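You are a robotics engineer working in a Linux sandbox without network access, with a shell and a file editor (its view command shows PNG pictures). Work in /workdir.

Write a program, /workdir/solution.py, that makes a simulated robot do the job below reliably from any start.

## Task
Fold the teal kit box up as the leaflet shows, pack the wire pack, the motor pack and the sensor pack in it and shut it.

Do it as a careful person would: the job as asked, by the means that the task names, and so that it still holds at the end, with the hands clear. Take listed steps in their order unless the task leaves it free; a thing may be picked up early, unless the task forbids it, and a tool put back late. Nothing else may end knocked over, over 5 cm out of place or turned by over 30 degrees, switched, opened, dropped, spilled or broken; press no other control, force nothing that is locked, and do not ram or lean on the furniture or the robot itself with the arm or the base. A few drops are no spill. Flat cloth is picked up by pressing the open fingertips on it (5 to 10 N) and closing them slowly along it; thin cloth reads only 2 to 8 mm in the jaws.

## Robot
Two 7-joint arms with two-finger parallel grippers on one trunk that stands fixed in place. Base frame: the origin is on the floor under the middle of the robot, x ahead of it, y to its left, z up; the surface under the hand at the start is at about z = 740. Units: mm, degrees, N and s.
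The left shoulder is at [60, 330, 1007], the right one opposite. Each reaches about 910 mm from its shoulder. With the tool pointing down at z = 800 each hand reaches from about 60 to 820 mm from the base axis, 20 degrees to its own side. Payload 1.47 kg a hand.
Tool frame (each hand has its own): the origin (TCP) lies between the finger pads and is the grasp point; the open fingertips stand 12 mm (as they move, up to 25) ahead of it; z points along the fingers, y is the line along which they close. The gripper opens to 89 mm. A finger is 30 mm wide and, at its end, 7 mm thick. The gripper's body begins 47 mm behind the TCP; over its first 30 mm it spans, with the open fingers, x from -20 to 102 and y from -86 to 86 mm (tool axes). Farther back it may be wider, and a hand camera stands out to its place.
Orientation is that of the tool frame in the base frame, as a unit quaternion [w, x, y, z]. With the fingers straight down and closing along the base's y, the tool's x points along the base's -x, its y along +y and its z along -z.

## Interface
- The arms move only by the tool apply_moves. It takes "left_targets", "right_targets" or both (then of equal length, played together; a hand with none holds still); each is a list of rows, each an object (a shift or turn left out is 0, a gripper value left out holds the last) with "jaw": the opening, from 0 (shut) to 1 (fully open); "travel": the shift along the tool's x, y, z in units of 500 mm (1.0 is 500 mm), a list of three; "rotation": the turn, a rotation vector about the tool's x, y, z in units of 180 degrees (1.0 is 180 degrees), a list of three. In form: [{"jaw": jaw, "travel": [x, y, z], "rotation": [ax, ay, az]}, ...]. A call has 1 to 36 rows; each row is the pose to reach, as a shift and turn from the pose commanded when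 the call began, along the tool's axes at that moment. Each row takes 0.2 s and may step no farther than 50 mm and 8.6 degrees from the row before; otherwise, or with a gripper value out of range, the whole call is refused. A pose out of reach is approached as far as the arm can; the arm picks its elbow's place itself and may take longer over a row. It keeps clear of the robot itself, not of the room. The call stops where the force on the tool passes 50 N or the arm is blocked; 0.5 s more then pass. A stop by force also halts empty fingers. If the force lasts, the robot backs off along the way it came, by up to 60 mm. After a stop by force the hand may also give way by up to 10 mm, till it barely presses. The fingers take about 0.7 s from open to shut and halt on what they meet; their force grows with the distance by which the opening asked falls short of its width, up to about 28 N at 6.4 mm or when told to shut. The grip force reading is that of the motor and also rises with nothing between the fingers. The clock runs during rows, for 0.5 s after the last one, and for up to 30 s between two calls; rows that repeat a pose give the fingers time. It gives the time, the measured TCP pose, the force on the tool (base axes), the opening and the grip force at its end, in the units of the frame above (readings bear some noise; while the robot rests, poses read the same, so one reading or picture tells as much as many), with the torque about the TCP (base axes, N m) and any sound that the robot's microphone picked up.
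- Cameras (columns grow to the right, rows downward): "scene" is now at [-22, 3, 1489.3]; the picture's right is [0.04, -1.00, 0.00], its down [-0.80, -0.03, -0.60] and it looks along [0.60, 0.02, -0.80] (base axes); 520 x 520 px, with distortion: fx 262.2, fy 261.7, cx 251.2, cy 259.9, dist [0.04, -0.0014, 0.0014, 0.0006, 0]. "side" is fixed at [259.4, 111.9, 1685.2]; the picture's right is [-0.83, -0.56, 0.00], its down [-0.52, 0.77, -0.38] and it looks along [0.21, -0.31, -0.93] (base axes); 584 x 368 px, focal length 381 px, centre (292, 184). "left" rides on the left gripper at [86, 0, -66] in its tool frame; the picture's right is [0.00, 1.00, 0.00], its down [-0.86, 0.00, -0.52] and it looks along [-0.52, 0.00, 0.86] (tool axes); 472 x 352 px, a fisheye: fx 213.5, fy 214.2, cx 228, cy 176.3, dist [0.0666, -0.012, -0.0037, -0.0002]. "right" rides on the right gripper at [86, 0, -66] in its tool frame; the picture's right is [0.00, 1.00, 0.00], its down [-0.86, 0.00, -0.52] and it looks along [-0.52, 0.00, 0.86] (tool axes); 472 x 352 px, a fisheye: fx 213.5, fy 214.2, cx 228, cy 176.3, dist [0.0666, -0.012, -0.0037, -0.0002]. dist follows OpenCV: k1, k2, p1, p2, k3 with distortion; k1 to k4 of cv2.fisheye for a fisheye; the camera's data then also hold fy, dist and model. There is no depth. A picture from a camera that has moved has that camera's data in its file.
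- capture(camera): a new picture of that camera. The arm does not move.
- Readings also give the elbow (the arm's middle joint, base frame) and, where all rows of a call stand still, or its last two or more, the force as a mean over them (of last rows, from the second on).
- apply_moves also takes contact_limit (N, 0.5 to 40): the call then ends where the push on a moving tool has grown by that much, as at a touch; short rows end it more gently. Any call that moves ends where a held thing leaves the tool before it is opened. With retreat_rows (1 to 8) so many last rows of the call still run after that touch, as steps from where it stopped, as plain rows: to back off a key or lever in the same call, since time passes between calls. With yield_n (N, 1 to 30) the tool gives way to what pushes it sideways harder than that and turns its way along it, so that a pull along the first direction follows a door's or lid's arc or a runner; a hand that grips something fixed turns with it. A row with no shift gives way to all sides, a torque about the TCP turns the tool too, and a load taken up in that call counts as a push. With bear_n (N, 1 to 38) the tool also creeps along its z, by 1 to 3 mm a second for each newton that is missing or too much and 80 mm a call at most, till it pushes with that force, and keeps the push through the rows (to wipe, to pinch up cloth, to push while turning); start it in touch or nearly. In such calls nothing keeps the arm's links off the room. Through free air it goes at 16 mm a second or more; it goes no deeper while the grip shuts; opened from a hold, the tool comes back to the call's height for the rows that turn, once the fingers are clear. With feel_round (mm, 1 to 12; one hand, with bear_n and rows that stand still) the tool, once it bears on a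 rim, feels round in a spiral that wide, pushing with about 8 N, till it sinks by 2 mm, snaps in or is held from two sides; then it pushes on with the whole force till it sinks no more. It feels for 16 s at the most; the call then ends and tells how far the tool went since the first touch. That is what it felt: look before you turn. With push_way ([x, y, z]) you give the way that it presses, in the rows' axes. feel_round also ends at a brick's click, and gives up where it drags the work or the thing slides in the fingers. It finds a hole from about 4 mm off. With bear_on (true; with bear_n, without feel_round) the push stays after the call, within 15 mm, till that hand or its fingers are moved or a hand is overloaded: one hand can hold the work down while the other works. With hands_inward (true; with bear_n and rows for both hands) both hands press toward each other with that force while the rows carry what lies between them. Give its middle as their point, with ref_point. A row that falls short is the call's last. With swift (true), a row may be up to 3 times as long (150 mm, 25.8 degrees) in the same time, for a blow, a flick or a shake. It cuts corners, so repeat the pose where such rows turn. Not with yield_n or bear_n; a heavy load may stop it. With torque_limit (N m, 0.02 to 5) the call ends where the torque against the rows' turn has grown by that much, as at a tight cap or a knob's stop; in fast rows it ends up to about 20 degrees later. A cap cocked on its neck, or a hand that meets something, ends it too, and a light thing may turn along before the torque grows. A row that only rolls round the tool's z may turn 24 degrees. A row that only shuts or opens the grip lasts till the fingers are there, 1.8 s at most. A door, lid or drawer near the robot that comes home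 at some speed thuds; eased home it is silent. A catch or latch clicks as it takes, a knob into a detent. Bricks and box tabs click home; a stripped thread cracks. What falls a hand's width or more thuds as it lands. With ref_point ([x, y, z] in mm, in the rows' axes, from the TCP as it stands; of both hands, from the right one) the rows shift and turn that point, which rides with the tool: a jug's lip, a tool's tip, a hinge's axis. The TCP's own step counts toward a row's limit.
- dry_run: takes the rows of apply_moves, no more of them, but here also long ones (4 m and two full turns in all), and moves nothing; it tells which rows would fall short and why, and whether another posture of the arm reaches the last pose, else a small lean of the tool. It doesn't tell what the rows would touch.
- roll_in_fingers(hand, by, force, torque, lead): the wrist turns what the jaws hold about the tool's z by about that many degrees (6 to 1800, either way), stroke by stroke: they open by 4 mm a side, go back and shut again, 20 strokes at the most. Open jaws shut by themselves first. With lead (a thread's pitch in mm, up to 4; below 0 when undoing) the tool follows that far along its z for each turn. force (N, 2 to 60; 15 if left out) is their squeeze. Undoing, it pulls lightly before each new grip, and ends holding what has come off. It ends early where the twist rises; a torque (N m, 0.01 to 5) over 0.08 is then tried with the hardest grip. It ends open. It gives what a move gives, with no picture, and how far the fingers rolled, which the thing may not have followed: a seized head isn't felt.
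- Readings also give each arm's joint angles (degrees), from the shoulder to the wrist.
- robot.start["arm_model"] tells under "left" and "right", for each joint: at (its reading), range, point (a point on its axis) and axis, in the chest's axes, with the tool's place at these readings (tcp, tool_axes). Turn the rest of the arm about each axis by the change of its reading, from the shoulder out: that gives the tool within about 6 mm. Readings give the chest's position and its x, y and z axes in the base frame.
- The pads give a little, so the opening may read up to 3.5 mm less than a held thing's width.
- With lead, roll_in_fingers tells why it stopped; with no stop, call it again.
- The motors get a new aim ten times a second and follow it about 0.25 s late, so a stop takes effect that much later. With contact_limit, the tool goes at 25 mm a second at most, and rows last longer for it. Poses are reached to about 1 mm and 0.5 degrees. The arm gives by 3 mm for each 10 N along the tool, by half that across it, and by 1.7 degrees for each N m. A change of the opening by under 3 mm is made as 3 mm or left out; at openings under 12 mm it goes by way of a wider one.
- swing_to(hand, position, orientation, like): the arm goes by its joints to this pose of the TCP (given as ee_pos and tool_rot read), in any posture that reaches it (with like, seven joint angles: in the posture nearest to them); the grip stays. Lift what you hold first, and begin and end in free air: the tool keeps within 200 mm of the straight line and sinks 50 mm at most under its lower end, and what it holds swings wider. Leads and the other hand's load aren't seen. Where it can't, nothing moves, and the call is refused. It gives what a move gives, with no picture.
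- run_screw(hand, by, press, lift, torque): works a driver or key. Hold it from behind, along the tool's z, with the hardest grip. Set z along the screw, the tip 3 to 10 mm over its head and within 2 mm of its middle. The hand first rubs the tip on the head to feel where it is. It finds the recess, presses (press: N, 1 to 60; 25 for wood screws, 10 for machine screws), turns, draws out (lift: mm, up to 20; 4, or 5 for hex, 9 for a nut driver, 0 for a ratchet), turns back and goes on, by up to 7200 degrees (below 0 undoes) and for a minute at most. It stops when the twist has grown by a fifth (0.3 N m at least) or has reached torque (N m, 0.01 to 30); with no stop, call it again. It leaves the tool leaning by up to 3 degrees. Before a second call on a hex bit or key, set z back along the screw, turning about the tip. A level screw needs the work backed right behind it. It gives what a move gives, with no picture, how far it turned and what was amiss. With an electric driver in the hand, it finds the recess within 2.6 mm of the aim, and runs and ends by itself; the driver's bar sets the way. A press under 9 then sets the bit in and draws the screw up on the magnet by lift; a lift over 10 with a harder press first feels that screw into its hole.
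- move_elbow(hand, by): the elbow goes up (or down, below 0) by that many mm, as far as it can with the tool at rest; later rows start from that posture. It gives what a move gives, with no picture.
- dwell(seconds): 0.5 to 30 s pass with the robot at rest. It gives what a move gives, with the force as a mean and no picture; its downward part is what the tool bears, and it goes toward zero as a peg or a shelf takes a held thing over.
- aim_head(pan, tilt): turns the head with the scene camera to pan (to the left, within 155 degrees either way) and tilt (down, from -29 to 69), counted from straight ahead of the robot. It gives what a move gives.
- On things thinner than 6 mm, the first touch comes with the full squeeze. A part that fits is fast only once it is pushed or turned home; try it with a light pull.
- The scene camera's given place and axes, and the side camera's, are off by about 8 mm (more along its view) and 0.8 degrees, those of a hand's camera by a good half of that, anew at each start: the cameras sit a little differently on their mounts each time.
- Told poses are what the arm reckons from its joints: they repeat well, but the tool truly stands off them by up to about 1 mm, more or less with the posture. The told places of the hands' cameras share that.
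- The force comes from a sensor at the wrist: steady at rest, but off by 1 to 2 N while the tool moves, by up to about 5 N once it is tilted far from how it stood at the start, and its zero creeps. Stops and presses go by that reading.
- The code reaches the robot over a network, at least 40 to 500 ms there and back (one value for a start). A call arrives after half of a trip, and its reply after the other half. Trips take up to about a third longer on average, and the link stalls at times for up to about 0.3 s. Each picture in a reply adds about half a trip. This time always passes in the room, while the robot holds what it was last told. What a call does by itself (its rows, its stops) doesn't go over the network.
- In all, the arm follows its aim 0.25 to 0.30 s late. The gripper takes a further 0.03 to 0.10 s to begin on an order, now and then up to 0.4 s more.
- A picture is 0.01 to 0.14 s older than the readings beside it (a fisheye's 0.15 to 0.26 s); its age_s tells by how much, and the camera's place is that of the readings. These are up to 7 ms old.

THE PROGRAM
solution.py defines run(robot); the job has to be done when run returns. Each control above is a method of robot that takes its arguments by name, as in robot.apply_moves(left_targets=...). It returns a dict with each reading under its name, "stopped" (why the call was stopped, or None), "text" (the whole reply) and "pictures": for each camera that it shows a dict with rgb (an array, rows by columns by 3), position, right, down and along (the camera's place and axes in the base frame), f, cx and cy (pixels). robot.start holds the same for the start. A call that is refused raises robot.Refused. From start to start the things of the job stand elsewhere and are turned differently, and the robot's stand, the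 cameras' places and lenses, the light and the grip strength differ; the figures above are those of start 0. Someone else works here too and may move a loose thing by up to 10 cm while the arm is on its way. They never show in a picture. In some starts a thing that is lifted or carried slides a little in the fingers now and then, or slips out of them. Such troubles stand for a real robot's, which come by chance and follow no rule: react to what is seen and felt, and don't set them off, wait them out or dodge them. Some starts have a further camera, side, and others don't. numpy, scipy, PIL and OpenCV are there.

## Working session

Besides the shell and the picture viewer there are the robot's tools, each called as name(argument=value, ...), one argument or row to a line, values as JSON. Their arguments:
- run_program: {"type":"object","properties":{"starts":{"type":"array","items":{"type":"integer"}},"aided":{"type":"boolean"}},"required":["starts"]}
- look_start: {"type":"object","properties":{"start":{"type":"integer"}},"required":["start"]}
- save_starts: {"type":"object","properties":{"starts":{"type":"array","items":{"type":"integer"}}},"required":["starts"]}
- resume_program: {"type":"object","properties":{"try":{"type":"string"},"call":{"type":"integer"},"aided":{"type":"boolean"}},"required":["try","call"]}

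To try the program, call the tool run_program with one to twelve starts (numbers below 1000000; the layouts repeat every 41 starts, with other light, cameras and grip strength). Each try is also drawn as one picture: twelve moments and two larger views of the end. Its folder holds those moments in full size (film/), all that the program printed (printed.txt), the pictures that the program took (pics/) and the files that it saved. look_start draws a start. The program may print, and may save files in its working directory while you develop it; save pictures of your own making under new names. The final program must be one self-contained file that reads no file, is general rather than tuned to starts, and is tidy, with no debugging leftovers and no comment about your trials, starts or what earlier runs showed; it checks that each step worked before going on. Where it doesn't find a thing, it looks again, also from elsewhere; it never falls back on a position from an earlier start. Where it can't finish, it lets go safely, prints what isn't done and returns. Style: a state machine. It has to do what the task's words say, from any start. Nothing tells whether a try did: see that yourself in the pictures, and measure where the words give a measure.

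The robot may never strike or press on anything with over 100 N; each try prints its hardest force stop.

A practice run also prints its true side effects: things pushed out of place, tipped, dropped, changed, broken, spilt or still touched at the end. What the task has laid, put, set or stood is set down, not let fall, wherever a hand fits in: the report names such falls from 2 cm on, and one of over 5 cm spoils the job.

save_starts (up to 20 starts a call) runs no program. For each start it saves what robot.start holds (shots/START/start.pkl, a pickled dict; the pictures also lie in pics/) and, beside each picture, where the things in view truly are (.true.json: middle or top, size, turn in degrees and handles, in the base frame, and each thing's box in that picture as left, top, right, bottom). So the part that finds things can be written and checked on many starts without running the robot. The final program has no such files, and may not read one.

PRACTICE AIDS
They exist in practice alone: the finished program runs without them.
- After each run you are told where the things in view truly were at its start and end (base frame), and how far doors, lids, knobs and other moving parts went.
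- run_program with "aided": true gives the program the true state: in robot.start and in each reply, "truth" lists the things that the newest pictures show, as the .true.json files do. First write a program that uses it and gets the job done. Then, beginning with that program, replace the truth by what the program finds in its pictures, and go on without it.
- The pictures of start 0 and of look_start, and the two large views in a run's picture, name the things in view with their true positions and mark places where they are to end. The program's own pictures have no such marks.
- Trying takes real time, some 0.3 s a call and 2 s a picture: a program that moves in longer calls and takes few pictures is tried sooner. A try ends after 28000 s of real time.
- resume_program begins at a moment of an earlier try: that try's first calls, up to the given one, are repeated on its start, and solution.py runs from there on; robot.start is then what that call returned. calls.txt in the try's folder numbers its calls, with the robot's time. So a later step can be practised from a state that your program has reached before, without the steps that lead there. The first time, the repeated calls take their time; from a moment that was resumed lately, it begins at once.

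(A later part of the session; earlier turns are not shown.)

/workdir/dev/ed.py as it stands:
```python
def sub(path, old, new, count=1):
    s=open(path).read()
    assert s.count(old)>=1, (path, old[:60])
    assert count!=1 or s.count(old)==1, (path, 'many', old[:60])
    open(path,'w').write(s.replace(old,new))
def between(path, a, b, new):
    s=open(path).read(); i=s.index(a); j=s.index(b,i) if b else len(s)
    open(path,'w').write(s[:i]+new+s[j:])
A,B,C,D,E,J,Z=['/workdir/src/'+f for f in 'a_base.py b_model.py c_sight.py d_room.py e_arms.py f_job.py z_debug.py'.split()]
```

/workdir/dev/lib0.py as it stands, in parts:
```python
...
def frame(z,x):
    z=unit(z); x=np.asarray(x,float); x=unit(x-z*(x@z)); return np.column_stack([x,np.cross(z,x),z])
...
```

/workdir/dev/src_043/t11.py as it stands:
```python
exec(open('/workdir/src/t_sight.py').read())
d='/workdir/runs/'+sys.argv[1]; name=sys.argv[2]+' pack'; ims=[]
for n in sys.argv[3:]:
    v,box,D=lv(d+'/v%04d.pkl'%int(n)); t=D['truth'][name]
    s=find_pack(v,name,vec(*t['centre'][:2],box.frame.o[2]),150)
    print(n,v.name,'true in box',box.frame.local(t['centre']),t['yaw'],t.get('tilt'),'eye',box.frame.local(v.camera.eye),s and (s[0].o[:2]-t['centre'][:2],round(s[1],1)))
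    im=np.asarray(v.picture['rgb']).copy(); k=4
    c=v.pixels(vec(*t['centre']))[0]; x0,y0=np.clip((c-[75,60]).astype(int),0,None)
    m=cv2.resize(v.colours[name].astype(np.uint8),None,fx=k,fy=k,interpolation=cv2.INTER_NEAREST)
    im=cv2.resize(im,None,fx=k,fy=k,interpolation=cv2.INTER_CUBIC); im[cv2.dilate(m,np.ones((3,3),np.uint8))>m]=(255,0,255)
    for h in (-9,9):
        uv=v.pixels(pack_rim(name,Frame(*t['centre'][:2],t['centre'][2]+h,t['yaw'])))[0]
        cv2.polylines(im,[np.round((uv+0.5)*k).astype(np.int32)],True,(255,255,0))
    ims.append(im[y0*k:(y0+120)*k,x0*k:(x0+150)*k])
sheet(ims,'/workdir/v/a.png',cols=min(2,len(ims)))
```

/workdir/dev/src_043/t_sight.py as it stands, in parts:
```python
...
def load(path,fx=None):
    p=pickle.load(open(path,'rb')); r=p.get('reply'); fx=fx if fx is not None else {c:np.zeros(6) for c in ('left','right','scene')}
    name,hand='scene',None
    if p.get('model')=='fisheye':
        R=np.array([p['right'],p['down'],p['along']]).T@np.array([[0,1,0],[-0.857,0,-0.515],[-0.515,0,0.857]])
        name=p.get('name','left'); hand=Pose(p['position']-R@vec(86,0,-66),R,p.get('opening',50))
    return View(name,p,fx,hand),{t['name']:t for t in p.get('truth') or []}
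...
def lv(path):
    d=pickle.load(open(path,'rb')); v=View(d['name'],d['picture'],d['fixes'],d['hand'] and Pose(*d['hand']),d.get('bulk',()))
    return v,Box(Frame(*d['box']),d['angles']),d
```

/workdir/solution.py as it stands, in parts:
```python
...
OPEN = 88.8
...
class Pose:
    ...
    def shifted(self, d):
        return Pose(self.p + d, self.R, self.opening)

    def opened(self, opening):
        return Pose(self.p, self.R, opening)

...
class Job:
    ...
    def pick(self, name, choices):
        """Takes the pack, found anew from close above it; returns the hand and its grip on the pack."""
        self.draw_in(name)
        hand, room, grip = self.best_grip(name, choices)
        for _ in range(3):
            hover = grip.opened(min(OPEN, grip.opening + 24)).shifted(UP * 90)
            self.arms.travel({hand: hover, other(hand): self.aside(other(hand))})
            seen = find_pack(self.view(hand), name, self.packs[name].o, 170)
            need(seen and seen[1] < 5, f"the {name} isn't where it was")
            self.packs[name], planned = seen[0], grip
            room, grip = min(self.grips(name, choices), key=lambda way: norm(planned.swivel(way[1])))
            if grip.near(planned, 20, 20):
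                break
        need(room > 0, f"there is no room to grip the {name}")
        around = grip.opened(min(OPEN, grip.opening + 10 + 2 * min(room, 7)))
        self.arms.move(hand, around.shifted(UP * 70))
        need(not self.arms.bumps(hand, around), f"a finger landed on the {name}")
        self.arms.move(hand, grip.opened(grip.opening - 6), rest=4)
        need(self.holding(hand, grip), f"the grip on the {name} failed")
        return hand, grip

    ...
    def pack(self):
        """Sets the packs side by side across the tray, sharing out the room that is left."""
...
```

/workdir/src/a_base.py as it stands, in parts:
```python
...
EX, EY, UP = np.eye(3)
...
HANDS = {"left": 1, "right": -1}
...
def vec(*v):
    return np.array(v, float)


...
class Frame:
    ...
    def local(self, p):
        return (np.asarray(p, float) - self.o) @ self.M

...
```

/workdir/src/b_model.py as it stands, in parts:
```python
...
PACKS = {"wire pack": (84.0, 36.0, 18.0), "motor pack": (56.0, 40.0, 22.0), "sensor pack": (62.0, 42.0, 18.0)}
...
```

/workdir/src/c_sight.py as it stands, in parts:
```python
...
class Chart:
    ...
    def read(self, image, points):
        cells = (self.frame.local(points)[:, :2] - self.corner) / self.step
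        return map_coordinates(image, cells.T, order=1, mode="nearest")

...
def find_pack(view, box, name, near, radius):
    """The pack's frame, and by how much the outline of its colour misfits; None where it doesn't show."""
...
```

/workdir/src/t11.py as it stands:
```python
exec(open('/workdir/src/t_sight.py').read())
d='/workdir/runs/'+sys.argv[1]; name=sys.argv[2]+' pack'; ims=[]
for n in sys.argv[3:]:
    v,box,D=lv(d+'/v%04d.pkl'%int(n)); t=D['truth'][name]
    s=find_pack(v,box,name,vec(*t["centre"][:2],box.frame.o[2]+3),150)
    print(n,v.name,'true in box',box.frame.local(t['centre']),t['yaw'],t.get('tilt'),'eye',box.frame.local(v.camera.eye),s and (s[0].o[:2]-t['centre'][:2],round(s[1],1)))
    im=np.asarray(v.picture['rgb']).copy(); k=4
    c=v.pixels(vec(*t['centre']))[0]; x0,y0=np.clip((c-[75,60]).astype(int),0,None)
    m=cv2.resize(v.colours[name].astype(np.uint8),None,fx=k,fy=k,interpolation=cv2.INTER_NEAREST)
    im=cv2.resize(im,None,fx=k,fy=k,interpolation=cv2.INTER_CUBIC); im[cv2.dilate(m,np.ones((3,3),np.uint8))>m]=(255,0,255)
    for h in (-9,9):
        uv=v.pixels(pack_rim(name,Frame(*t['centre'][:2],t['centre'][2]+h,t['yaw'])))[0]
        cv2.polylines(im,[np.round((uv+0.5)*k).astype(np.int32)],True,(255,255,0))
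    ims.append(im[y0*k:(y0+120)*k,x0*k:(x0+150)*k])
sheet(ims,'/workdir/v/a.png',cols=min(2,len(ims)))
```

```bash
cd /workdir && for m in 4 6; do sed -i -E "s/for wall in walls\], [0-9]+\)/for wall in walls], $m)/" src/c_sight.py; python3 src/t11.py 043_start6 sensor 333 335 336 338 361 372 373 380 381 384; done; cat > src/t12.py <<'E'
exec(open('/workdir/src/t_sight.py').read())
# packs in the tray seen in looks
import collections
R=[]
for f in sorted(glob.glob('/workdir/runs/04[23]_*/v*.pkl')):
    D=pickle.load(open(f,'rb'))
    if D['state']!='pack' or D['name']=='scene': continue
    v,box,D=lv(f)
    for n in PACKS:
        t=D['now'].get(n)
        if not t or t.get('tilt',0)>3: continue
        c=vec(*t['centre'][:2],box.frame.o[2]); l=box.frame.local(c); ins=abs(l[0])<86 and abs(l[1])<70
        if not ins or v.hand.opening>25: continue
        s=find_pack(v,box,n,c+UP*3,150)
        R.append((n,v.name,None if not s else (*(box.frame.local(s[0].o)-l)[:2],(s[0].yaw-t['yaw']+90)%180-90,s[1])))
for n in PACKS:
  for h in HANDS:
    X=[r[2] for r in R if r[0]==n and r[1]==h]; Y=np.array([x for x in X if x is not None and x[3]<9])
    print(n,h,len(X),len(Y),Y.mean(0),Y.std(0),np.abs(Y).max(0))
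E
python3 src/t12.py
```

```text
333 scene true in box [53.74  0.46 12.37] -89.0 0 eye [-387.67    8.65  734.7 ] (array([7.2 , 4.66]), np.float64(3.9))
335 left true in box [53.74  0.46 12.37] -89.0 0 eye [ -0.56 184.26 255.41] (array([ 2.6 , -0.23]), np.float64(3.9))
336 right true in box [53.74  0.46 12.37] -89.0 0 eye [  -2.22 -263.9   257.58] None
338 left true in box [53.56  0.15 12.37] -89.0 0 eye [142.88  -3.03 181.3 ] (array([-6.12,  2.87]), np.float64(6.3))
361 left true in box [50.74  4.63 12.37] -92.0 0 eye [138.49  -3.14 181.79] (array([-5.2 ,  2.62]), np.float64(5.7))
372 left true in box [61.81 -0.21 12.37] -90.0 0 eye [  0.67 183.96 255.29] (array([ 2.41, -0.46]), np.float64(5.2))
373 right true in box [61.81 -0.21 12.37] -90.0 0 eye [  -2.97 -264.27  256.89] None
380 left true in box [61.87 -0.31 12.37] -90.0 0 eye [  0.94 184.49 254.58] (array([ 3.35, -0.58]), np.float64(5.4))
381 right true in box [61.87 -0.31 12.37] -90.0 0 eye [  -3.15 -265.03  257.29] None
384 right true in box [61.47 -0.   12.37] -90.0 0 eye [ 70.06  81.24 186.42] (array([-0.1 ,  1.35]), np.float64(4.7))
333 scene true in box [53.74  0.46 12.37] -89.0 0 eye [-387.67    8.65  734.7 ] (array([8.21, 4.21]), np.float64(4.6))
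335 left true in box [53.74  0.46 12.37] -89.0 0 eye [ -0.56 184.26 255.41] (array([2.53, 0.3 ]), np.float64(4.3))
336 right true in box [53.74  0.46 12.37] -89.0 0 eye [  -2.22 -263.9   257.58] None
338 left true in box [53.56  0.15 12.37] -89.0 0 eye [142.88  -3.03 181.3 ] (array([-6.12,  2.87]), np.float64(6.3))
361 left true in box [50.74  4.63 12.37] -92.0 0 eye [138.49  -3.14 181.79] (array([-5.37,  2.52]), np.float64(5.7))
372 left true in box [61.81 -0.21 12.37] -90.0 0 eye [  0.67 183.96 255.29] (array([ 2.51, -0.07]), np.float64(6.3))
373 right true in box [61.81 -0.21 12.37] -90.0 0 eye [  -2.97 -264.27  256.89] None
380 left true in box [61.87 -0.31 12.37] -90.0 0 eye [  0.94 184.49 254.58] (array([ 3.31, -0.28]), np.float64(6.1))
381 right true in box [61.87 -0.31 12.37] -90.0 0 eye [  -3.15 -265.03  257.29] None
384 right true in box [61.47 -0.   12.37] -90.0 0 eye [ 70.06  81.24 186.42] (array([-0.57,  1.27]), np.float64(4.7))
wire pack left 59 59 [-1.56 -2.2   0.23  6.41] [1.19 2.85 1.08 1.21] [ 4.76 10.08  3.6   8.1 ]
wire pack right 59 13 [-1.97  0.58 -0.28  6.  ] [0.54 2.12 1.01 1.76] [2.81 6.19 2.85 8.96]
motor pack left 39 39 [-0.58 -4.73 -2.27  3.59] [0.92 1.65 2.27 0.55] [ 2.33 10.76  7.21  5.52]
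motor pack right 39 38 [-0.46  1.97 -0.8   5.04] [1.6  1.08 4.59 0.85] [ 4.09  4.52 21.58  8.67]
sensor pack left 19 19 [ 0.21 -1.86 -1.34  3.52] [1.09 1.48 1.34 1.08] [2.51 5.8  5.59 6.3 ]
sensor pack right 19 10 [0.16 1.84 1.86 6.02] [2.1  2.18 7.42 0.94] [ 4.97  5.93 16.27  7.67]
```

```bash
cd /workdir && for m in 2 -1; do sed -i -E "s/for wall in walls\], -?[0-9]+\)/for wall in walls], $m)/" src/c_sight.py; python3 src/t12.py; done
```

```text
wire pack left 59 59 [-1.97 -5.64  0.53  5.2 ] [0.94 3.55 1.03 0.99] [ 3.66 12.01  3.    7.32]
wire pack right 59 22 [-3.44  0.24  4.23  6.36] [ 4.55  4.76 17.95  1.74] [23.66 21.07 85.9   8.63]
motor pack left 39 39 [-0.58 -4.73 -2.27  3.59] [0.92 1.65 2.27 0.55] [ 2.33 10.76  7.21  5.52]
motor pack right 39 38 [-0.46  1.97 -0.8   5.04] [1.6  1.08 4.59 0.85] [ 4.09  4.52 21.58  8.67]
sensor pack left 19 19 [ 0.28 -2.45 -1.64  1.74] [0.97 1.41 1.28 0.94] [2.   6.22 5.44 4.38]
sensor pack right 19 10 [-0.41  2.68  3.22  5.41] [1.72 1.98 5.48 1.03] [ 3.    6.04 10.67  6.61]
wire pack left 59 59 [-2.24 -7.57  0.67  4.02] [0.96 2.47 1.04 0.64] [ 4.16 12.15  2.95  4.82]
wire pack right 59 25 [ 0.67  2.77 -3.18  5.84] [2.09 2.24 4.01 1.39] [ 6.82  7.62 18.48  7.69]
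motor pack left 39 39 [-0.58 -4.73 -2.27  3.59] [0.92 1.65 2.27 0.55] [ 2.33 10.76  7.21  5.52]
motor pack right 39 38 [-0.46  1.97 -0.8   5.04] [1.6  1.08 4.59 0.85] [ 4.09  4.52 21.58  8.67]
sensor pack left 19 19 [ 0.29 -2.46 -1.63  1.46] [0.98 1.41 1.26 0.9 ] [2.   6.22 5.44 4.38]
sensor pack right 19 11 [-1.42  3.66  5.56  4.99] [1.43 1.75 4.53 1.01] [ 4.07  6.04 12.21  6.05]
```

```bash
cd /workdir && sed -i -E "s/for wall in walls\], -?[0-9]+\)/for wall in walls], 2)/" src/c_sight.py && python3 - <<'E'
exec(open('dev/ed.py').read())
sub(J,'''        """Takes the pack, found anew from close above it; returns the hand and its grip on the pack."""
''','''        """Takes the pack, found anew from close above it; returns the hand and its grip on the pack.

        Over the card, the hand stands back so that its camera looks down between the walls."""
''')
sub(J,'''            hover = grip.opened(min(OPEN, grip.opening + 24)).shifted(UP * 90)
''','''            stand_back = 45 * (self.packs[name].o[2] > self.box.frame.o[2] + 1)
            hover = grip.opened(min(OPEN, grip.opening + 24)).shifted(UP * 90 - grip.R[:, 0] * stand_back)
''')
E
./build.py && python3 -m pyflakes solution.py 2>/dev/null | head
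```

```text
1792 lines
```

run_program(
  starts=[27,3,5,6,9,21,10,11,12,14,15,17],
  aided=true,
)

```text
start 27: the program ran to its end; ended at 1125 s after 493 calls; force stops 0; side effects: none; picture: runs/044_start27/film.png
truly, at the start (base frame, mm): teal kit box middle [493.0, -189.0, 741.0], turned 11.0 degrees; wire pack middle [570.0, 184.0, 749.0], turned 166.0 degrees; teal kit box inside top [493.0, -187.0, 743.0], turned 11.0 degrees; motor pack middle [427.0, 217.0, 751.0], turned -24.0 degrees; sensor pack middle [737.0, 186.0, 749.0], turned -125.0 degrees; teal kit box back wall middle [475.0, -93.0, 741.0], turned to -0.0 degrees (shut 90.0, open 0.0); teal kit box left back ear middle [365.0, -115.0, 741.0], turned to 0.0 degrees (shut 90.0, open 0.0); teal kit box left side middle [383.0, -210.0, 741.0], turned to -0.0 degrees (shut 90.0, open 0.0); teal kit box lid middle [457.0, -3.0, 741.0], turned to 0.0 degrees (shut 90.0, open 0.0); teal kit box left lid wing middle [357.0, -19.0, 741.0], turned to 0.0 degrees (shut 90.0, open 0.0); teal kit box lid flap middle [441.0, 83.0, 741.0], turned to 0.0 degrees (shut 90.0, open 0.0); teal kit box right back ear middle [585.0, -73.0, 741.0], turned to 0.0 degrees (shut 90.0, open 0.0); teal kit box front wall middle [511.0, -284.0, 741.0], turned to -0.0 degrees (shut 90.0, open 0.0); teal kit box right side middle [603.0, -168.0, 741.0], turned to -0.0 degrees (shut 90.0, open 0.0); teal kit box left front ear middle [401.0, -305.0, 741.0], turned to -0.0 degrees (shut 90.0, open 0.0); teal kit box wall top middle [516.0, -313.0, 741.0], turned to -0.0 degrees (shut 90.0, open 0.0)
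truly, at the end (base frame, mm): teal kit box middle [505.0, -107.0, 742.0], turned 178.0 degrees; wire pack middle [570.0, 184.0, 749.0], turned 166.0 degrees; teal kit box inside top [505.0, -109.0, 743.0], turned 178.0 degrees; motor pack middle [427.0, 217.0, 751.0], turned -24.0 degrees; sensor pack middle [737.0, 186.0, 749.0], turned -125.0 degrees; teal kit box inner wall middle [509.0, 17.0, 773.0], turned to 8.7 degrees (shut 90.0, open 0.0); teal kit box left front ear middle [572.0, -37.0, 773.0], turned to 81.5 degrees (shut 90.0, open 0.0); teal kit box right front ear middle [451.0, -33.0, 766.0], turned to 82.0 degrees (shut 90.0, open 0.0); teal kit box wall top middle [509.0, 16.0, 745.0], turned to 80.6 degrees (shut 90.0, open 0.0); teal kit box front wall middle [508.0, -10.0, 742.0], turned to 0.0 degrees (shut 90.0, open 0.0); teal kit box lid middle [499.0, -296.0, 741.0], turned to 0.0 degrees (shut 90.0, open 0.0); teal kit box left back ear middle [568.0, -181.0, 773.0], turned to 81.7 degrees (shut 90.0, open 0.0); teal kit box right back ear middle [445.0, -178.0, 766.0], turned to 81.5 degrees (shut 90.0, open 0.0); teal kit box right side middle [420.0, -104.0, 767.0], turned to 91.9 degrees (shut 90.0, open 0.0); teal kit box back wall middle [502.0, -204.0, 742.0], turned to -0.0 degrees (shut 90.0, open 0.0); teal kit box left side middle [598.0, -110.0, 766.0], turned to 76.2 degrees (shut 90.0, open 0.0)
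truly, parts that move: teal kit box back wall turns from 90 (shut) to 0 (open) degrees: -0 at the start, -0.2 to 0.3 on the way, -0 at the end; teal kit box left back ear turns from 90 (shut) to 0 (open) degrees: 0 at the start, -41.7 to 146 on the way, 81.7 at the end; teal kit box left side turns from 90 (shut) to 0 (open) degrees: -0 at the start, -0 to 150.1 on the way, 76.2 at the end; teal kit box lid turns from 90 (shut) to 0 (open) degrees: 0 at the start, -0.1 to 0.1 on the way, 0 at the end; teal kit box left lid wing turns from 90 (shut) to 0 (open) degrees: 0 at the start, 0 to 0.3 on the way, 0.2 at the end; teal kit box lid flap turns from 90 (shut) to 0 (open) degrees: 0 at the start, 0 to 0.1 on the way, 0.1 at the end; teal kit box right back ear turns from 90 (shut) to 0 (open) degrees: 0 at the start, -56.4 to 144.9 on the way, 81.5 at the end; teal kit box front wall turns from 90 (shut) to 0 (open) degrees: -0 at the start, -0.2 to 4.6 on the way, 0 at the end
Setback in square_sides: a finger landed on the far side
Setback in square_sides: a finger landed on the far side
Setback in square_sides: a finger landed on the far side
Setback in square_sides: a finger landed on the far side
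Setback in square_sides: a finger landed on the far side
Setback in square_sides: a finger landed on the far side
Setback in square_sides: a finger landed on the far side
Setback in square_sides: a finger landed on the far side
Setback in square_sides: a finger landed on the far side
Setback in square_sides: a finger landed on the far side
Not done: set the sides upright, lock the front wall, put the packs in, fold the lid's wings, fold the lid's flap, raise the back wall, shut the lid, see that it stays shut.

start 3: the program ran to its end; ended at 1049 s after 494 calls; force stops 0; side effects: none; picture: runs/044_start3/film.png
truly, at the start (base frame, mm): teal kit box middle [396.0, -147.0, 741.0], turned 175.0 degrees; wire pack middle [585.0, 49.0, 749.0], turned 62.0 degrees; teal kit box inside top [396.0, -149.0, 743.0], turned 175.0 degrees; motor pack middle [433.0, 109.0, 751.0], turned -7.0 degrees; sensor pack middle [288.0, 76.0, 749.0], turned -8.0 degrees; ceiling light key middle [739.0, 0.0, 1100.0], slid to -0.0 (shut 0.0, open 2.0); door lever middle [772.0, 412.0, 1021.0], turned to -0.0 degrees (shut 0.0, open 40.0); teal kit box inner wall middle [410.0, 7.0, 741.0], turned to -0.0 degrees (shut 90.0, open 0.0); teal kit box right side middle [285.0, -137.0, 741.0], turned to -0.0 degrees (shut 90.0, open 0.0); teal kit box front wall middle [405.0, -50.0, 741.0], turned to -0.0 degrees (shut 90.0, open 0.0); teal kit box wall top middle [408.0, -22.0, 741.0], turned to -0.0 degrees (shut 90.0, open 0.0); teal kit box back wall middle [388.0, -244.0, 741.0], turned to -0.0 degrees (shut 90.0, open 0.0); teal kit box right front ear middle [294.0, -40.0, 741.0], turned to -0.0 degrees (shut 90.0, open 0.0); teal kit box left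 front ear middle [517.0, -60.0, 741.0], turned to -0.0 degrees (shut 90.0, open 0.0); teal kit box right back ear middle [276.0, -234.0, 741.0], turned to 0.0 degrees (shut 90.0, open 0.0); teal kit box left side middle [508.0, -158.0, 741.0], turned to -0.0 degrees (shut 90.0, open 0.0)
truly, at the end (base frame, mm): teal kit box middle [370.0, -23.0, 742.0], turned 176.0 degrees; wire pack middle [585.0, 49.0, 749.0], turned 62.0 degrees; teal kit box inside top [370.0, -24.0, 743.0], turned 176.0 degrees; motor pack middle [544.0, 160.0, 751.0], turned 1.0 degrees; sensor pack middle [625.0, 133.0, 749.0], turned 1.0 degrees; teal kit box inner wall middle [378.0, 101.0, 774.0], turned to 5.3 degrees (shut 90.0, open 0.0); teal kit box right front ear middle [315.0, 54.0, 769.0], turned to 80.9 degrees (shut 90.0, open 0.0); teal kit box left front ear middle [438.0, 46.0, 773.0], turned to 80.4 degrees (shut 90.0, open 0.0); teal kit box wall top middle [378.0, 100.0, 745.0], turned to 82.9 degrees (shut 90.0, open 0.0); teal kit box front wall middle [376.0, 75.0, 742.0], turned to 0.3 degrees (shut 90.0, open 0.0); teal kit box lid middle [357.0, -211.0, 741.0], turned to 0.0 degrees (shut 90.0, open 0.0); teal kit box left back ear middle [429.0, -100.0, 773.0], turned to 80.4 degrees (shut 90.0, open 0.0); teal kit box right back ear middle [305.0, -91.0, 769.0], turned to 80.5 degrees (shut 90.0, open 0.0); teal kit box back wall middle [363.0, -120.0, 742.0], turned to -0.0 degrees (shut 90.0, open 0.0); teal kit box right side middle [281.0, -17.0, 767.0], turned to 85.5 degrees (shut 90.0, open 0.0); teal kit box left side middle [462.0, -29.0, 767.0], turned to 77.4 degrees (shut 90.0, open 0.0)
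truly, parts that move: ceiling light key slides from 0 (shut) to 2 (open) mm: -0 at the start, -0 to -0 on the way, -0 at the end; door lever turns from 0 (shut) to 40 (open) degrees: -0 at the start, -0 to -0 on the way, -0 at the end; teal kit box inner wall turns from 90 (shut) to 0 (open) degrees: -0 at the start, -0 to 16.9 on the way, 5.3 at the end; teal kit box right side turns from 90 (shut) to 0 (open) degrees: -0 at the start, -0 to 142.8 on the way, 85.5 at the end; teal kit box front wall turns from 90 (shut) to 0 (open) degrees: -0 at the start, -0.3 to 3.8 on the way, 0.3 at the end; teal kit box wall top turns from 90 (shut) to 0 (open) degrees: -0 at the start, -0 to 141.6 on the way, 82.9 at the end; teal kit box back wall turns from 90 (shut) to 0 (open) degrees: -0 at the start, -0.3 to 0.2 on the way, -0 at the end; teal kit box right front ear turns from 90 (shut) to 0 (open) degrees: -0 at the start, -18.7 to 144.8 on the way, 80.9 at the end
Setback in square_sides: a finger landed on the far side
Setback in square_sides: a finger landed on the far side
Setback in square_sides: a finger landed on the far side
Setback in square_sides: a finger landed on the far side
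Setback in square_sides: a finger landed on the far side
Setback in square_sides: a finger landed on the far side
Setback in square_sides: a finger landed on the far side
Setback in square_sides: a finger landed on the far side
Setback in square_sides: a finger landed on the far side
Setback in square_sides: a finger landed on the far side
Not done: set the sides upright, lock the front wall, put the packs in, fold the lid's wings, fold the lid's flap, raise the back wall, shut the lid, see that it stays shut.

start 5: the program ran to its end; ended at 595 s after 330 calls; force stops 0; side effects: none; picture: runs/044_start5/film.png
truly, at the start (base frame, mm): teal kit box middle [353.0, -122.0, 741.0], turned 174.0 degrees; wire pack middle [293.0, 202.0, 749.0], turned 108.0 degrees; teal kit box inside top [353.0, -124.0, 743.0], turned 174.0 degrees; motor pack middle [378.0, 193.0, 751.0], turned -3.0 degrees; sensor pack middle [572.0, 168.0, 749.0], turned 153.0 degrees; ceiling light key middle [739.0, 100.0, 1100.0], slid to -0.0 (shut 0.0, open 2.0); box leaflet middle [638.0, -206.0, 873.0], turned -89.0 degrees; teal kit box left side middle [464.0, -133.0, 741.0], turned to -0.0 degrees (shut 90.0, open 0.0); teal kit box left back ear middle [455.0, -229.0, 741.0], turned to 0.0 degrees (shut 90.0, open 0.0); teal kit box back wall middle [343.0, -219.0, 741.0], turned to -0.0 degrees (shut 90.0, open 0.0); teal kit box left front ear middle [474.0, -36.0, 741.0], turned to -0.0 degrees (shut 90.0, open 0.0); teal kit box left lid wing middle [434.0, -323.0, 741.0], turned to 0.0 degrees (shut 90.0, open 0.0); teal kit box front wall middle [363.0, -25.0, 741.0], turned to -0.0 degrees (shut 90.0, open 0.0); teal kit box lid middle [334.0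, -310.0, 741.0], turned to -0.0 degrees (shut 90.0, open 0.0); teal kit box wall top middle [366.0, 4.0, 741.0], turned to -0.0 degrees (shut 90.0, open 0.0); teal kit box right side middle [241.0, -110.0, 741.0], turned to -0.0 degrees (shut 90.0, open 0.0)
truly, at the end (base frame, mm): teal kit box middle [349.0, -25.0, 742.0], turned -180.0 degrees; wire pack middle [280.0, 233.0, 749.0], turned 0.0 degrees; teal kit box inside top [349.0, -27.0, 743.0], turned -180.0 degrees; motor pack middle [393.0, 239.0, 751.0], turned -1.0 degrees; sensor pack middle [572.0, 168.0, 749.0], turned 153.0 degrees; teal kit box left front ear middle [446.0, 70.0, 767.0], turned to -20.8 degrees (shut 90.0, open 0.0); teal kit box front wall middle [349.0, 72.0, 742.0], turned to 0.0 degrees (shut 90.0, open 0.0); teal kit box right front ear middle [252.0, 70.0, 767.0], turned to -18.6 degrees (shut 90.0, open 0.0); teal kit box wall top middle [348.0, 101.0, 742.0], turned to 0.0 degrees (shut 90.0, open 0.0); teal kit box lid middle [349.0, -215.0, 741.0], turned to 0.0 degrees (shut 90.0, open 0.0); teal kit box left back ear middle [446.0, -120.0, 767.0], turned to -20.8 degrees (shut 90.0, open 0.0); teal kit box inner wall middle [348.0, 129.0, 742.0], turned to -0.0 degrees (shut 90.0, open 0.0); teal kit box left side middle [436.0, -25.0, 767.0], turned to 89.3 degrees (shut 90.0, open 0.0); teal kit box back wall middle [349.0, -123.0, 742.0], turned to -0.0 degrees (shut 90.0, open 0.0); teal kit box right side middle [262.0, -26.0, 767.0], turned to 88.6 degrees (shut 90.0, open 0.0); teal kit box right back ear middle [253.0, -121.0, 767.0], turned to -18.6 degrees (shut 90.0, open 0.0)
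truly, parts that move: ceiling light key slides from 0 (shut) to 2 (open) mm: -0 at the start, -0 to -0 on the way, -0 at the end; teal kit box left side turns from 90 (shut) to 0 (open) degrees: -0 at the start, -0 to 150.6 on the way, 89.3 at the end; teal kit box left back ear turns from 90 (shut) to 0 (open) degrees: 0 at the start, -43.8 to 0.1 on the way, -20.8 at the end; teal kit box back wall turns from 90 (shut) to 0 (open) degrees: -0 at the start, -0.2 to 0.2 on the way, -0 at the end; teal kit box left front ear turns from 90 (shut) to 0 (open) degrees: -0 at the start, -43.9 to 0.1 on the way, -20.8 at the end; teal kit box left lid wing turns from 90 (shut) to 0 (open) degrees: 0 at the start, 0 to 0 on the way, 0 at the end; teal kit box front wall turns from 90 (shut) to 0 (open) degrees: -0 at the start, -0 to 0.2 on the way, 0 at the end; teal kit box lid turns from 90 (shut) to 0 (open) degrees: -0 at the start, -0.1 to 0.2 on the way, 0 at the end
Setback in turn_ears: the box has moved
Setback in turn_ears: the box has moved
Setback in turn_ears: the box has moved
Setback in turn_ears: the box has moved
Setback in turn_ears: the box has moved
Setback in turn_ears: the box has moved
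Setback in turn_ears: the box has moved
Setback in turn_ears: the box has moved
Setback in turn_ears: the box has moved
Setback in turn_ears: the box has moved
Not done: turn in the ears, crease the front, set the sides upright, lock the front wall, put the packs in, fold the lid's wings, fold the lid's flap, raise the back wall, shut the lid, see that it stays shut.

start 6: the program ran to its end; ended at 1039 s after 513 calls; force stops 0; side effects: none; picture: runs/044_start6/film.png
truly, at the start (base frame, mm): teal kit box middle [336.0, -186.0, 741.0], turned 174.0 degrees; wire pack middle [406.0, 74.0, 749.0], turned -122.0 degrees; teal kit box inside top [336.0, -188.0, 743.0], turned 174.0 degrees; motor pack middle [256.0, 96.0, 751.0], turned -28.0 degrees; sensor pack middle [545.0, 98.0, 749.0], turned -27.0 degrees; box leaflet middle [639.0, -245.0, 873.0], turned -92.0 degrees; teal kit box inner wall middle [351.0, -32.0, 741.0], turned to -0.0 degrees (shut 90.0, open 0.0); teal kit box left back ear middle [438.0, -293.0, 741.0], turned to 0.0 degrees (shut 90.0, open 0.0); teal kit box left lid wing middle [418.0, -387.0, 741.0], turned to 0.0 degrees (shut 90.0, open 0.0); teal kit box wall top middle [348.0, -60.0, 741.0], turned to -0.0 degrees (shut 90.0, open 0.0); teal kit box left front ear middle [457.0, -100.0, 741.0], turned to -0.0 degrees (shut 90.0, open 0.0); ceiling light key middle [739.0, 0.0, 1100.0], slid to -0.0 (shut 0.0, open 2.0); teal kit box front wall middle [345.0, -89.0, 741.0], turned to -0.0 degrees (shut 90.0, open 0.0); teal kit box left side middle [448.0, -197.0, 741.0], turned to -0.0 degrees (shut 90.0, open 0.0); teal kit box lid middle [318.0, -374.0, 741.0], turned to -0.0 degrees (shut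 90.0, open 0.0); teal kit box back wall middle [327.0, -283.0, 741.0], turned to -0.0 degrees (shut 90.0, open 0.0)
truly, at the end (base frame, mm): teal kit box middle [405.0, -84.0, 741.0], turned 178.0 degrees; wire pack middle [359.0, -85.0, 752.0], turned -92.0 degrees; teal kit box inside top [405.0, -85.0, 743.0], turned 178.0 degrees; motor pack middle [408.0, -82.0, 754.0], turned 88.0 degrees; sensor pack middle [457.0, -85.0, 752.0], turned -92.0 degrees; teal kit box wall top middle [407.0, -15.0, 792.0], turned to 90.9 degrees (shut 90.0, open 0.0); teal kit box front wall middle [407.0, -12.0, 767.0], turned to 89.4 degrees (shut 90.0, open 0.0); teal kit box inner wall middle [407.0, -19.0, 767.0], turned to 88.3 degrees (shut 90.0, open 0.0); teal kit box lid flap middle [407.0, -23.0, 767.0], turned to 85.6 degrees (shut 90.0, open 0.0); teal kit box lid middle [405.0, -91.0, 790.0], turned to 94.1 degrees (shut 90.0, open 0.0); teal kit box right front ear middle [350.0, -14.0, 767.0], turned to 89.6 degrees (shut 90.0, open 0.0); teal kit box left front ear middle [465.0, -17.0, 767.0], turned to 89.6 degrees (shut 90.0, open 0.0); teal kit box right lid wing middle [323.0, -86.0, 771.0], turned to 89.5 degrees (shut 90.0, open 0.0); teal kit box left lid wing middle [488.0, -90.0, 771.0], turned to 88.6 degrees (shut 90.0, open 0.0); teal kit box right side middle [319.0, -81.0, 767.0], turned to 89.6 degrees (shut 90.0, open 0.0); teal kit box left side middle [492.0, -86.0, 767.0], turned to 89.6 degrees (shut 90.0, open 0.0)
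truly, parts that move: teal kit box inner wall turns from 90 (shut) to 0 (open) degrees: -0 at the start, -0 to 109.8 on the way, 88.3 at the end; teal kit box left back ear turns from 90 (shut) to 0 (open) degrees: 0 at the start, -30.1 to 146.9 on the way, 89.4 at the end; teal kit box left lid wing turns from 90 (shut) to 0 (open) degrees: 0 at the start, 0 to 150.4 on the way, 88.6 at the end; teal kit box wall top turns from 90 (shut) to 0 (open) degrees: -0 at the start, -0 to 142.9 on the way, 90.9 at the end; teal kit box left front ear turns from 90 (shut) to 0 (open) degrees: -0 at the start, -30.2 to 152 on the way, 89.6 at the end; ceiling light key slides from 0 (shut) to 2 (open) mm: -0 at the start, -0 to -0 on the way, -0 at the end; teal kit box front wall turns from 90 (shut) to 0 (open) degrees: -0 at the start, -0.1 to 90.5 on the way, 89.4 at the end; teal kit box left side turns from 90 (shut) to 0 (open) degrees: -0 at the start, -0 to 147.3 on the way, 89.6 at the end
The box is folded, packed and shut.

start 9: the program ran to its end; ended at 1005 s after 483 calls; force stops 0; side effects: none; picture: runs/044_start9/film.png
truly, at the start (base frame, mm): teal kit box middle [404.0, -177.0, 741.0], turned 178.0 degrees; wire pack middle [427.0, 98.0, 749.0], turned -90.0 degrees; teal kit box inside top [404.0, -178.0, 743.0], turned 178.0 degrees; motor pack middle [547.0, 46.0, 751.0], turned -15.0 degrees; sensor pack middle [503.0, 175.0, 749.0], turned -49.0 degrees; teal kit box left side middle [516.0, -181.0, 741.0], turned to -0.0 degrees (shut 90.0, open 0.0); teal kit box back wall middle [400.0, -274.0, 741.0], turned to -0.0 degrees (shut 90.0, open 0.0); teal kit box left back ear middle [512.0, -278.0, 741.0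], turned to 0.0 degrees (shut 90.0, open 0.0); teal kit box front wall middle [408.0, -79.0, 741.0], turned to -0.0 degrees (shut 90.0, open 0.0); teal kit box left front ear middle [520.0, -84.0, 741.0], turned to -0.0 degrees (shut 90.0, open 0.0); teal kit box wall top middle [410.0, -51.0, 741.0], turned to -0.0 degrees (shut 90.0, open 0.0); teal kit box right side middle [292.0, -172.0, 741.0], turned to -0.0 degrees (shut 90.0, open 0.0); teal kit box lid middle [396.0, -366.0, 741.0], turned to -0.0 degrees (shut 90.0, open 0.0); teal kit box left lid wing middle [497.0, -373.0, 741.0], turned to 0.0 degrees (shut 90.0, open 0.0); teal kit box right back ear middle [288.0, -268.0, 741.0], turned to 0.0 degrees (shut 90.0, open 0.0); teal kit box inner wall middle [411.0, -22.0, 741.0], turned to -0.0 degrees (shut 90.0, open 0.0)
truly, at the end (base frame, mm): teal kit box middle [459.0, -142.0, 742.0], turned 178.0 degrees; wire pack middle [439.0, 171.0, 749.0], turned -89.0 degrees; teal kit box inside top [459.0, -144.0, 743.0], turned 178.0 degrees; motor pack middle [364.0, 103.0, 751.0], turned -90.0 degrees; sensor pack middle [503.0, 175.0, 749.0], turned -49.0 degrees; teal kit box left side middle [554.0, -145.0, 766.0], turned to 71.5 degrees (shut 90.0, open 0.0); teal kit box left front ear middle [529.0, -71.0, 775.0], turned to 80.8 degrees (shut 90.0, open 0.0); teal kit box lid middle [453.0, -331.0, 741.0], turned to 0.0 degrees (shut 90.0, open 0.0); teal kit box left back ear middle [524.0, -217.0, 775.0], turned to 80.6 degrees (shut 90.0, open 0.0); box leaflet middle [732.0, -172.0, 873.0], turned -90.0 degrees; teal kit box lid flap middle [450.0, -418.0, 742.0], turned to 0.1 degrees (shut 90.0, open 0.0); teal kit box back wall middle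 [456.0, -239.0, 742.0], turned to -0.0 degrees (shut 90.0, open 0.0); teal kit box right back ear middle [397.0, -213.0, 768.0], turned to 80.5 degrees (shut 90.0, open 0.0); teal kit box right lid wing middle [351.0, -331.0, 742.0], turned to 0.3 degrees (shut 90.0, open 0.0); teal kit box left lid wing middle [554.0, -338.0, 742.0], turned to 0.2 degrees (shut 90.0, open 0.0); teal kit box inner wall middle [463.0, -18.0, 773.0], turned to 4.8 degrees (shut 90.0, open 0.0)
truly, parts that move: teal kit box left side turns from 90 (shut) to 0 (open) degrees: -0 at the start, -0 to 148.4 on the way, 71.5 at the end; teal kit box back wall turns from 90 (shut) to 0 (open) degrees: -0 at the start, -0.2 to 0.2 on the way, -0 at the end; teal kit box left back ear turns from 90 (shut) to 0 (open) degrees: 0 at the start, -34.9 to 144.8 on the way, 80.6 at the end; teal kit box front wall turns from 90 (shut) to 0 (open) degrees: -0 at the start, -0.2 to 4.4 on the way, 0 at the end; teal kit box left front ear turns from 90 (shut) to 0 (open) degrees: -0 at the start, -35 to 145.1 on the way, 80.8 at the end; teal kit box wall top turns from 90 (shut) to 0 (open) degrees: -0 at the start, -0 to 142.5 on the way, 83.5 at the end; teal kit box right side turns from 90 (shut) to 0 (open) degrees: -0 at the start, -0 to 146.9 on the way, 88.1 at the end; teal kit box lid turns from 90 (shut) to 0 (open) degrees: -0 at the start, -0.1 to 0.1 on the way, 0 at the end
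Setback in fold_sides: the grip on the wire pack failed
Setback in square_sides: a finger landed on the far side
Setback in square_sides: a finger landed on the far side
Setback in square_sides: a finger landed on the far side
Setback in square_sides: a finger landed on the far side
Setback in square_sides: a finger landed on the far side
Setback in square_sides: a finger landed on the far side
Setback in square_sides: a finger landed on the far side
Setback in square_sides: a finger landed on the far side
Setback in square_sides: a finger landed on the far side
Setback in square_sides: a finger landed on the far side
Not done: set the sides upright, lock the front wall, put the packs in, fold the lid's wings, fold the lid's flap, raise the back wall, shut the lid, see that it stays shut.

start 21: the program ran to its end; ended at 1108 s after 481 calls; force stops 0; side effects: none; picture: runs/044_start21/film.png
truly, at the start (base frame, mm): teal kit box middle [377.0, -262.0, 741.0], turned -157.0 degrees; wire pack middle [336.0, 66.0, 749.0], turned -146.0 degrees; teal kit box inside top [378.0, -264.0, 743.0], turned -157.0 degrees; motor pack middle [455.0, 6.0, 751.0], turned 161.0 degrees; sensor pack middle [631.0, 22.0, 749.0], turned -63.0 degrees; teal kit box back wall middle [415.0, -352.0, 741.0], turned to -0.0 degrees (shut 90.0, open 0.0); teal kit box left back ear middle [518.0, -308.0, 741.0], turned to 0.0 degrees (shut 90.0, open 0.0); teal kit box lid middle [450.0, -437.0, 741.0], turned to -0.0 degrees (shut 90.0, open 0.0); teal kit box right back ear middle [311.0, -394.0, 741.0], turned to 0.0 degrees (shut 90.0, open 0.0); teal kit box left side middle [481.0, -219.0, 741.0], turned to -0.0 degrees (shut 90.0, open 0.0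); teal kit box left front ear middle [443.0, -129.0, 741.0], turned to -0.0 degrees (shut 90.0, open 0.0); teal kit box left lid wing middle [545.0, -401.0, 741.0], turned to 0.0 degrees (shut 90.0, open 0.0); teal kit box right side middle [274.0, -305.0, 741.0], turned to -0.0 degrees (shut 90.0, open 0.0); ceiling light key middle [789.0, -50.0, 1100.0], slid to -0.0 (shut 0.0, open 2.0); teal kit box right lid wing middle [358.0, -478.0, 741.0], turned to 0.0 degrees (shut 90.0, open 0.0); box leaflet middle [692.0, -347.0, 873.0], turned -90.0 degrees
truly, at the end (base frame, mm): teal kit box middle [426.0, -107.0, 742.0], turned 175.0 degrees; wire pack middle [320.0, -497.0, 749.0], turned -179.0 degrees; teal kit box inside top [426.0, -108.0, 743.0], turned 175.0 degrees; motor pack middle [544.0, 113.0, 751.0], turned -179.0 degrees; sensor pack middle [661.0, -24.0, 749.0], turned -89.0 degrees; teal kit box inner wall middle [436.0, 18.0, 773.0], turned to 3.7 degrees (shut 90.0, open 0.0); teal kit box right front ear middle [374.0, -30.0, 768.0], turned to 82.0 degrees (shut 90.0, open 0.0); teal kit box left front ear middle [496.0, -40.0, 773.0], turned to 82.1 degrees (shut 90.0, open 0.0); teal kit box wall top middle [436.0, 16.0, 745.0], turned to 82.4 degrees (shut 90.0, open 0.0); teal kit box lid middle [410.0, -295.0, 741.0], turned to 0.0 degrees (shut 90.0, open 0.0); teal kit box front wall middle [434.0, -10.0, 742.0], turned to 0.1 degrees (shut 90.0, open 0.0); teal kit box right back ear middle [361.0, -174.0, 768.0], turned to 81.3 degrees (shut 90.0, open 0.0); teal kit box left back ear middle [484.0, -184.0, 773.0], turned to 81.8 degrees (shut 90.0, open 0.0); teal kit box back wall middle [418.0, -204.0, 742.0], turned to -0.0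 degrees (shut 90.0, open 0.0); teal kit box right side middle [339.0, -99.0, 767.0], turned to 87.8 degrees (shut 90.0, open 0.0); teal kit box left side middle [518.0, -114.0, 767.0], turned to 77.4 degrees (shut 90.0, open 0.0)
truly, parts that move: teal kit box back wall turns from 90 (shut) to 0 (open) degrees: -0 at the start, -4.7 to 0.2 on the way, -0 at the end; teal kit box left back ear turns from 90 (shut) to 0 (open) degrees: 0 at the start, -27.9 to 143.9 on the way, 81.8 at the end; teal kit box lid turns from 90 (shut) to 0 (open) degrees: -0 at the start, -0.1 to 3.7 on the way, 0 at the end; teal kit box right back ear turns from 90 (shut) to 0 (open) degrees: 0 at the start, -27.9 to 144.6 on the way, 81.3 at the end; teal kit box left side turns from 90 (shut) to 0 (open) degrees: -0 at the start, -0 to 146.6 on the way, 77.4 at the end; teal kit box left front ear turns from 90 (shut) to 0 (open) degrees: -0 at the start, -27.9 to 146.1 on the way, 82.1 at the end; teal kit box left lid wing turns from 90 (shut) to 0 (open) degrees: 0 at the start, 0 to 0.2 on the way, 0.2 at the end; teal kit box right side turns from 90 (shut) to 0 (open) degrees: -0 at the start, -0 to 146.6 on the way, 87.8 at the end
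Setback in square_sides: a finger landed on the far side
Setback in square_sides: a finger landed on the far side
Setback in square_sides: a finger landed on the far side
Setback in square_sides: a finger landed on the far side
Setback in square_sides: a finger landed on the far side
Not done: set the sides upright, lock the front wall, put the packs in, fold the lid's wings, fold the lid's flap, raise the back wall, shut the lid, see that it stays shut.

start 10: the program ran to its end; ended at 982 s after 473 calls; force stops 0; side effects: none; picture: runs/044_start10/film.png
truly, at the start (base frame, mm): teal kit box middle [416.0, -11.0, 741.0], turned -174.0 degrees; wire pack middle [406.0, 269.0, 749.0], turned 139.0 degrees; teal kit box inside top [416.0, -13.0, 743.0], turned -174.0 degrees; motor pack middle [560.0, 279.0, 751.0], turned 2.0 degrees; sensor pack middle [572.0, 167.0, 749.0], turned -170.0 degrees; teal kit box back wall middle [427.0, -108.0, 741.0], turned to -0.0 degrees (shut 90.0, open 0.0); teal kit box left back ear middle [538.0, -95.0, 741.0], turned to 0.0 degrees (shut 90.0, open 0.0); teal kit box left side middle [527.0, 1.0, 741.0], turned to -0.0 degrees (shut 90.0, open 0.0); teal kit box lid middle [437.0, -199.0, 741.0], turned to -0.0 degrees (shut 90.0, open 0.0); teal kit box left lid wing middle [538.0, -191.0, 741.0], turned to 0.0 degrees (shut 90.0, open 0.0); teal kit box right back ear middle [315.0, -120.0, 741.0], turned to 0.0 degrees (shut 90.0, open 0.0); teal kit box right side middle [304.0, -24.0, 741.0], turned to -0.0 degrees (shut 90.0, open 0.0); teal kit box front wall middle [405.0, 85.0, 741.0], turned to -0.0 degrees (shut 90.0, open 0.0); teal kit box left front ear middle [516.0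, 98.0, 741.0], turned to -0.0 degrees (shut 90.0, open 0.0); teal kit box right lid wing middle [337.0, -214.0, 741.0], turned to 0.0 degrees (shut 90.0, open 0.0); teal kit box wall top middle [402.0, 114.0, 741.0], turned to -0.0 degrees (shut 90.0, open 0.0)
truly, at the end (base frame, mm): teal kit box middle [444.0, -8.0, 741.0], turned -179.0 degrees; wire pack middle [397.0, -8.0, 752.0], turned 91.0 degrees; teal kit box inside top [444.0, -10.0, 743.0], turned -179.0 degrees; motor pack middle [442.0, -7.0, 754.0], turned 91.0 degrees; sensor pack middle [493.0, -7.0, 752.0], turned 91.0 degrees; teal kit box wall top middle [443.0, 61.0, 792.0], turned to 94.9 degrees (shut 90.0, open 0.0); teal kit box front wall middle [443.0, 64.0, 767.0], turned to 89.5 degrees (shut 90.0, open 0.0); teal kit box inner wall middle [443.0, 57.0, 767.0], turned to 84.3 degrees (shut 90.0, open 0.0); teal kit box lid middle [444.0, -15.0, 789.0], turned to 95.0 degrees (shut 90.0, open 0.0); teal kit box lid flap middle [443.0, 52.0, 765.0], turned to 84.7 degrees (shut 90.0, open 0.0); teal kit box right front ear middle [386.0, 60.0, 767.0], turned to 89.6 degrees (shut 90.0, open 0.0); teal kit box left front ear middle [500.0, 61.0, 767.0], turned to 89.6 degrees (shut 90.0, open 0.0); teal kit box right lid wing middle [362.0, -14.0, 770.0], turned to 88.9 degrees (shut 90.0, open 0.0); teal kit box left lid wing middle [527.0, -11.0, 770.0], turned to 88.1 degrees (shut 90.0, open 0.0); teal kit box right side middle [357.0, -9.0, 767.0], turned to 89.8 degrees (shut 90.0, open 0.0); teal kit box left side middle [530.0, -7.0, 767.0], turned to 89.8 degrees (shut 90.0, open 0.0)
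truly, parts that move: teal kit box back wall turns from 90 (shut) to 0 (open) degrees: -0 at the start, -0.2 to 90.5 on the way, 87.7 at the end; teal kit box left back ear turns from 90 (shut) to 0 (open) degrees: 0 at the start, -54.5 to 145.7 on the way, 89.5 at the end; teal kit box left side turns from 90 (shut) to 0 (open) degrees: -0 at the start, -0 to 153.6 on the way, 89.8 at the end; teal kit box lid turns from 90 (shut) to 0 (open) degrees: -0 at the start, -0.1 to 95 on the way, 95 at the end; teal kit box left lid wing turns from 90 (shut) to 0 (open) degrees: 0 at the start, 0 to 149.7 on the way, 88.1 at the end; teal kit box right back ear turns from 90 (shut) to 0 (open) degrees: 0 at the start, -29.4 to 145.7 on the way, 89.5 at the end; teal kit box right side turns from 90 (shut) to 0 (open) degrees: -0 at the start, -0 to 147.1 on the way, 89.8 at the end; teal kit box front wall turns from 90 (shut) to 0 (open) degrees: -0 at the start, -0.2 to 90.7 on the way, 89.5 at the end
Setback in pack: the grip on the wire pack failed
The box is folded, packed and shut.

start 11: the program ran to its end; ended at 1100 s after 512 calls; force stops 0; side effects: none; picture: runs/044_start11/film.png
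truly, at the start (base frame, mm): teal kit box middle [380.0, -181.0, 741.0], turned -179.0 degrees; wire pack middle [353.0, 98.0, 749.0], turned -83.0 degrees; teal kit box inside top [380.0, -182.0, 743.0], turned -179.0 degrees; motor pack middle [432.0, 79.0, 751.0], turned 48.0 degrees; sensor pack middle [587.0, 146.0, 749.0], turned -26.0 degrees; box leaflet middle [631.0, -239.0, 873.0], turned -93.0 degrees; teal kit box left side middle [492.0, -178.0, 741.0], turned to -0.0 degrees (shut 90.0, open 0.0); ceiling light key middle [739.0, 50.0, 1100.0], slid to -0.0 (shut 0.0, open 2.0); teal kit box inner wall middle [376.0, -26.0, 741.0], turned to -0.0 degrees (shut 90.0, open 0.0); teal kit box back wall middle [383.0, -278.0, 741.0], turned to -0.0 degrees (shut 90.0, open 0.0); teal kit box front wall middle [378.0, -83.0, 741.0], turned to -0.0 degrees (shut 90.0, open 0.0); teal kit box left back ear middle [495.0, -275.0, 741.0], turned to 0.0 degrees (shut 90.0, open 0.0); teal kit box left front ear middle [490.0, -80.0, 741.0], turned to -0.0 degrees (shut 90.0, open 0.0); teal kit box wall top middle [377.0, -54.0, 741.0], turned to -0.0 degrees (shut 90.0, open 0.0); teal kit box right side middle [268.0, -183.0, 741.0], turned to -0.0 degrees (shut 90.0, open 0.0); teal kit box right back ear middle [271.0, -280.0, 741.0], turned to 0.0 degrees (shut 90.0, open 0.0)
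truly, at the end (base frame, mm): teal kit box middle [418.0, -33.0, 741.0], turned 179.0 degrees; wire pack middle [370.0, -33.0, 752.0], turned 90.0 degrees; teal kit box inside top [418.0, -35.0, 743.0], turned 179.0 degrees; motor pack middle [419.0, -34.0, 754.0], turned 89.0 degrees; sensor pack middle [467.0, -33.0, 752.0], turned -90.0 degrees; teal kit box wall top middle [419.0, 35.0, 793.0], turned to 85.8 degrees (shut 90.0, open 0.0); teal kit box front wall middle [419.0, 38.0, 767.0], turned to 89.5 degrees (shut 90.0, open 0.0); teal kit box inner wall middle [419.0, 31.0, 768.0], turned to 93.5 degrees (shut 90.0, open 0.0); teal kit box lid flap middle [419.0, 27.0, 766.0], turned to 84.8 degrees (shut 90.0, open 0.0); teal kit box lid middle [418.0, -41.0, 790.0], turned to 94.7 degrees (shut 90.0, open 0.0); teal kit box right front ear middle [361.0, 36.0, 767.0], turned to 89.6 degrees (shut 90.0, open 0.0); teal kit box left front ear middle [476.0, 34.0, 767.0], turned to 89.6 degrees (shut 90.0, open 0.0); teal kit box right lid wing middle [336.0, -37.0, 770.0], turned to 89.6 degrees (shut 90.0, open 0.0); teal kit box left lid wing middle [500.0, -39.0, 770.0], turned to 89.6 degrees (shut 90.0, open 0.0); teal kit box right side middle [331.0, -32.0, 767.0], turned to 89.7 degrees (shut 90.0, open 0.0); teal kit box left side middle [504.0, -35.0, 767.0], turned to 89.7 degrees (shut 90.0, open 0.0)
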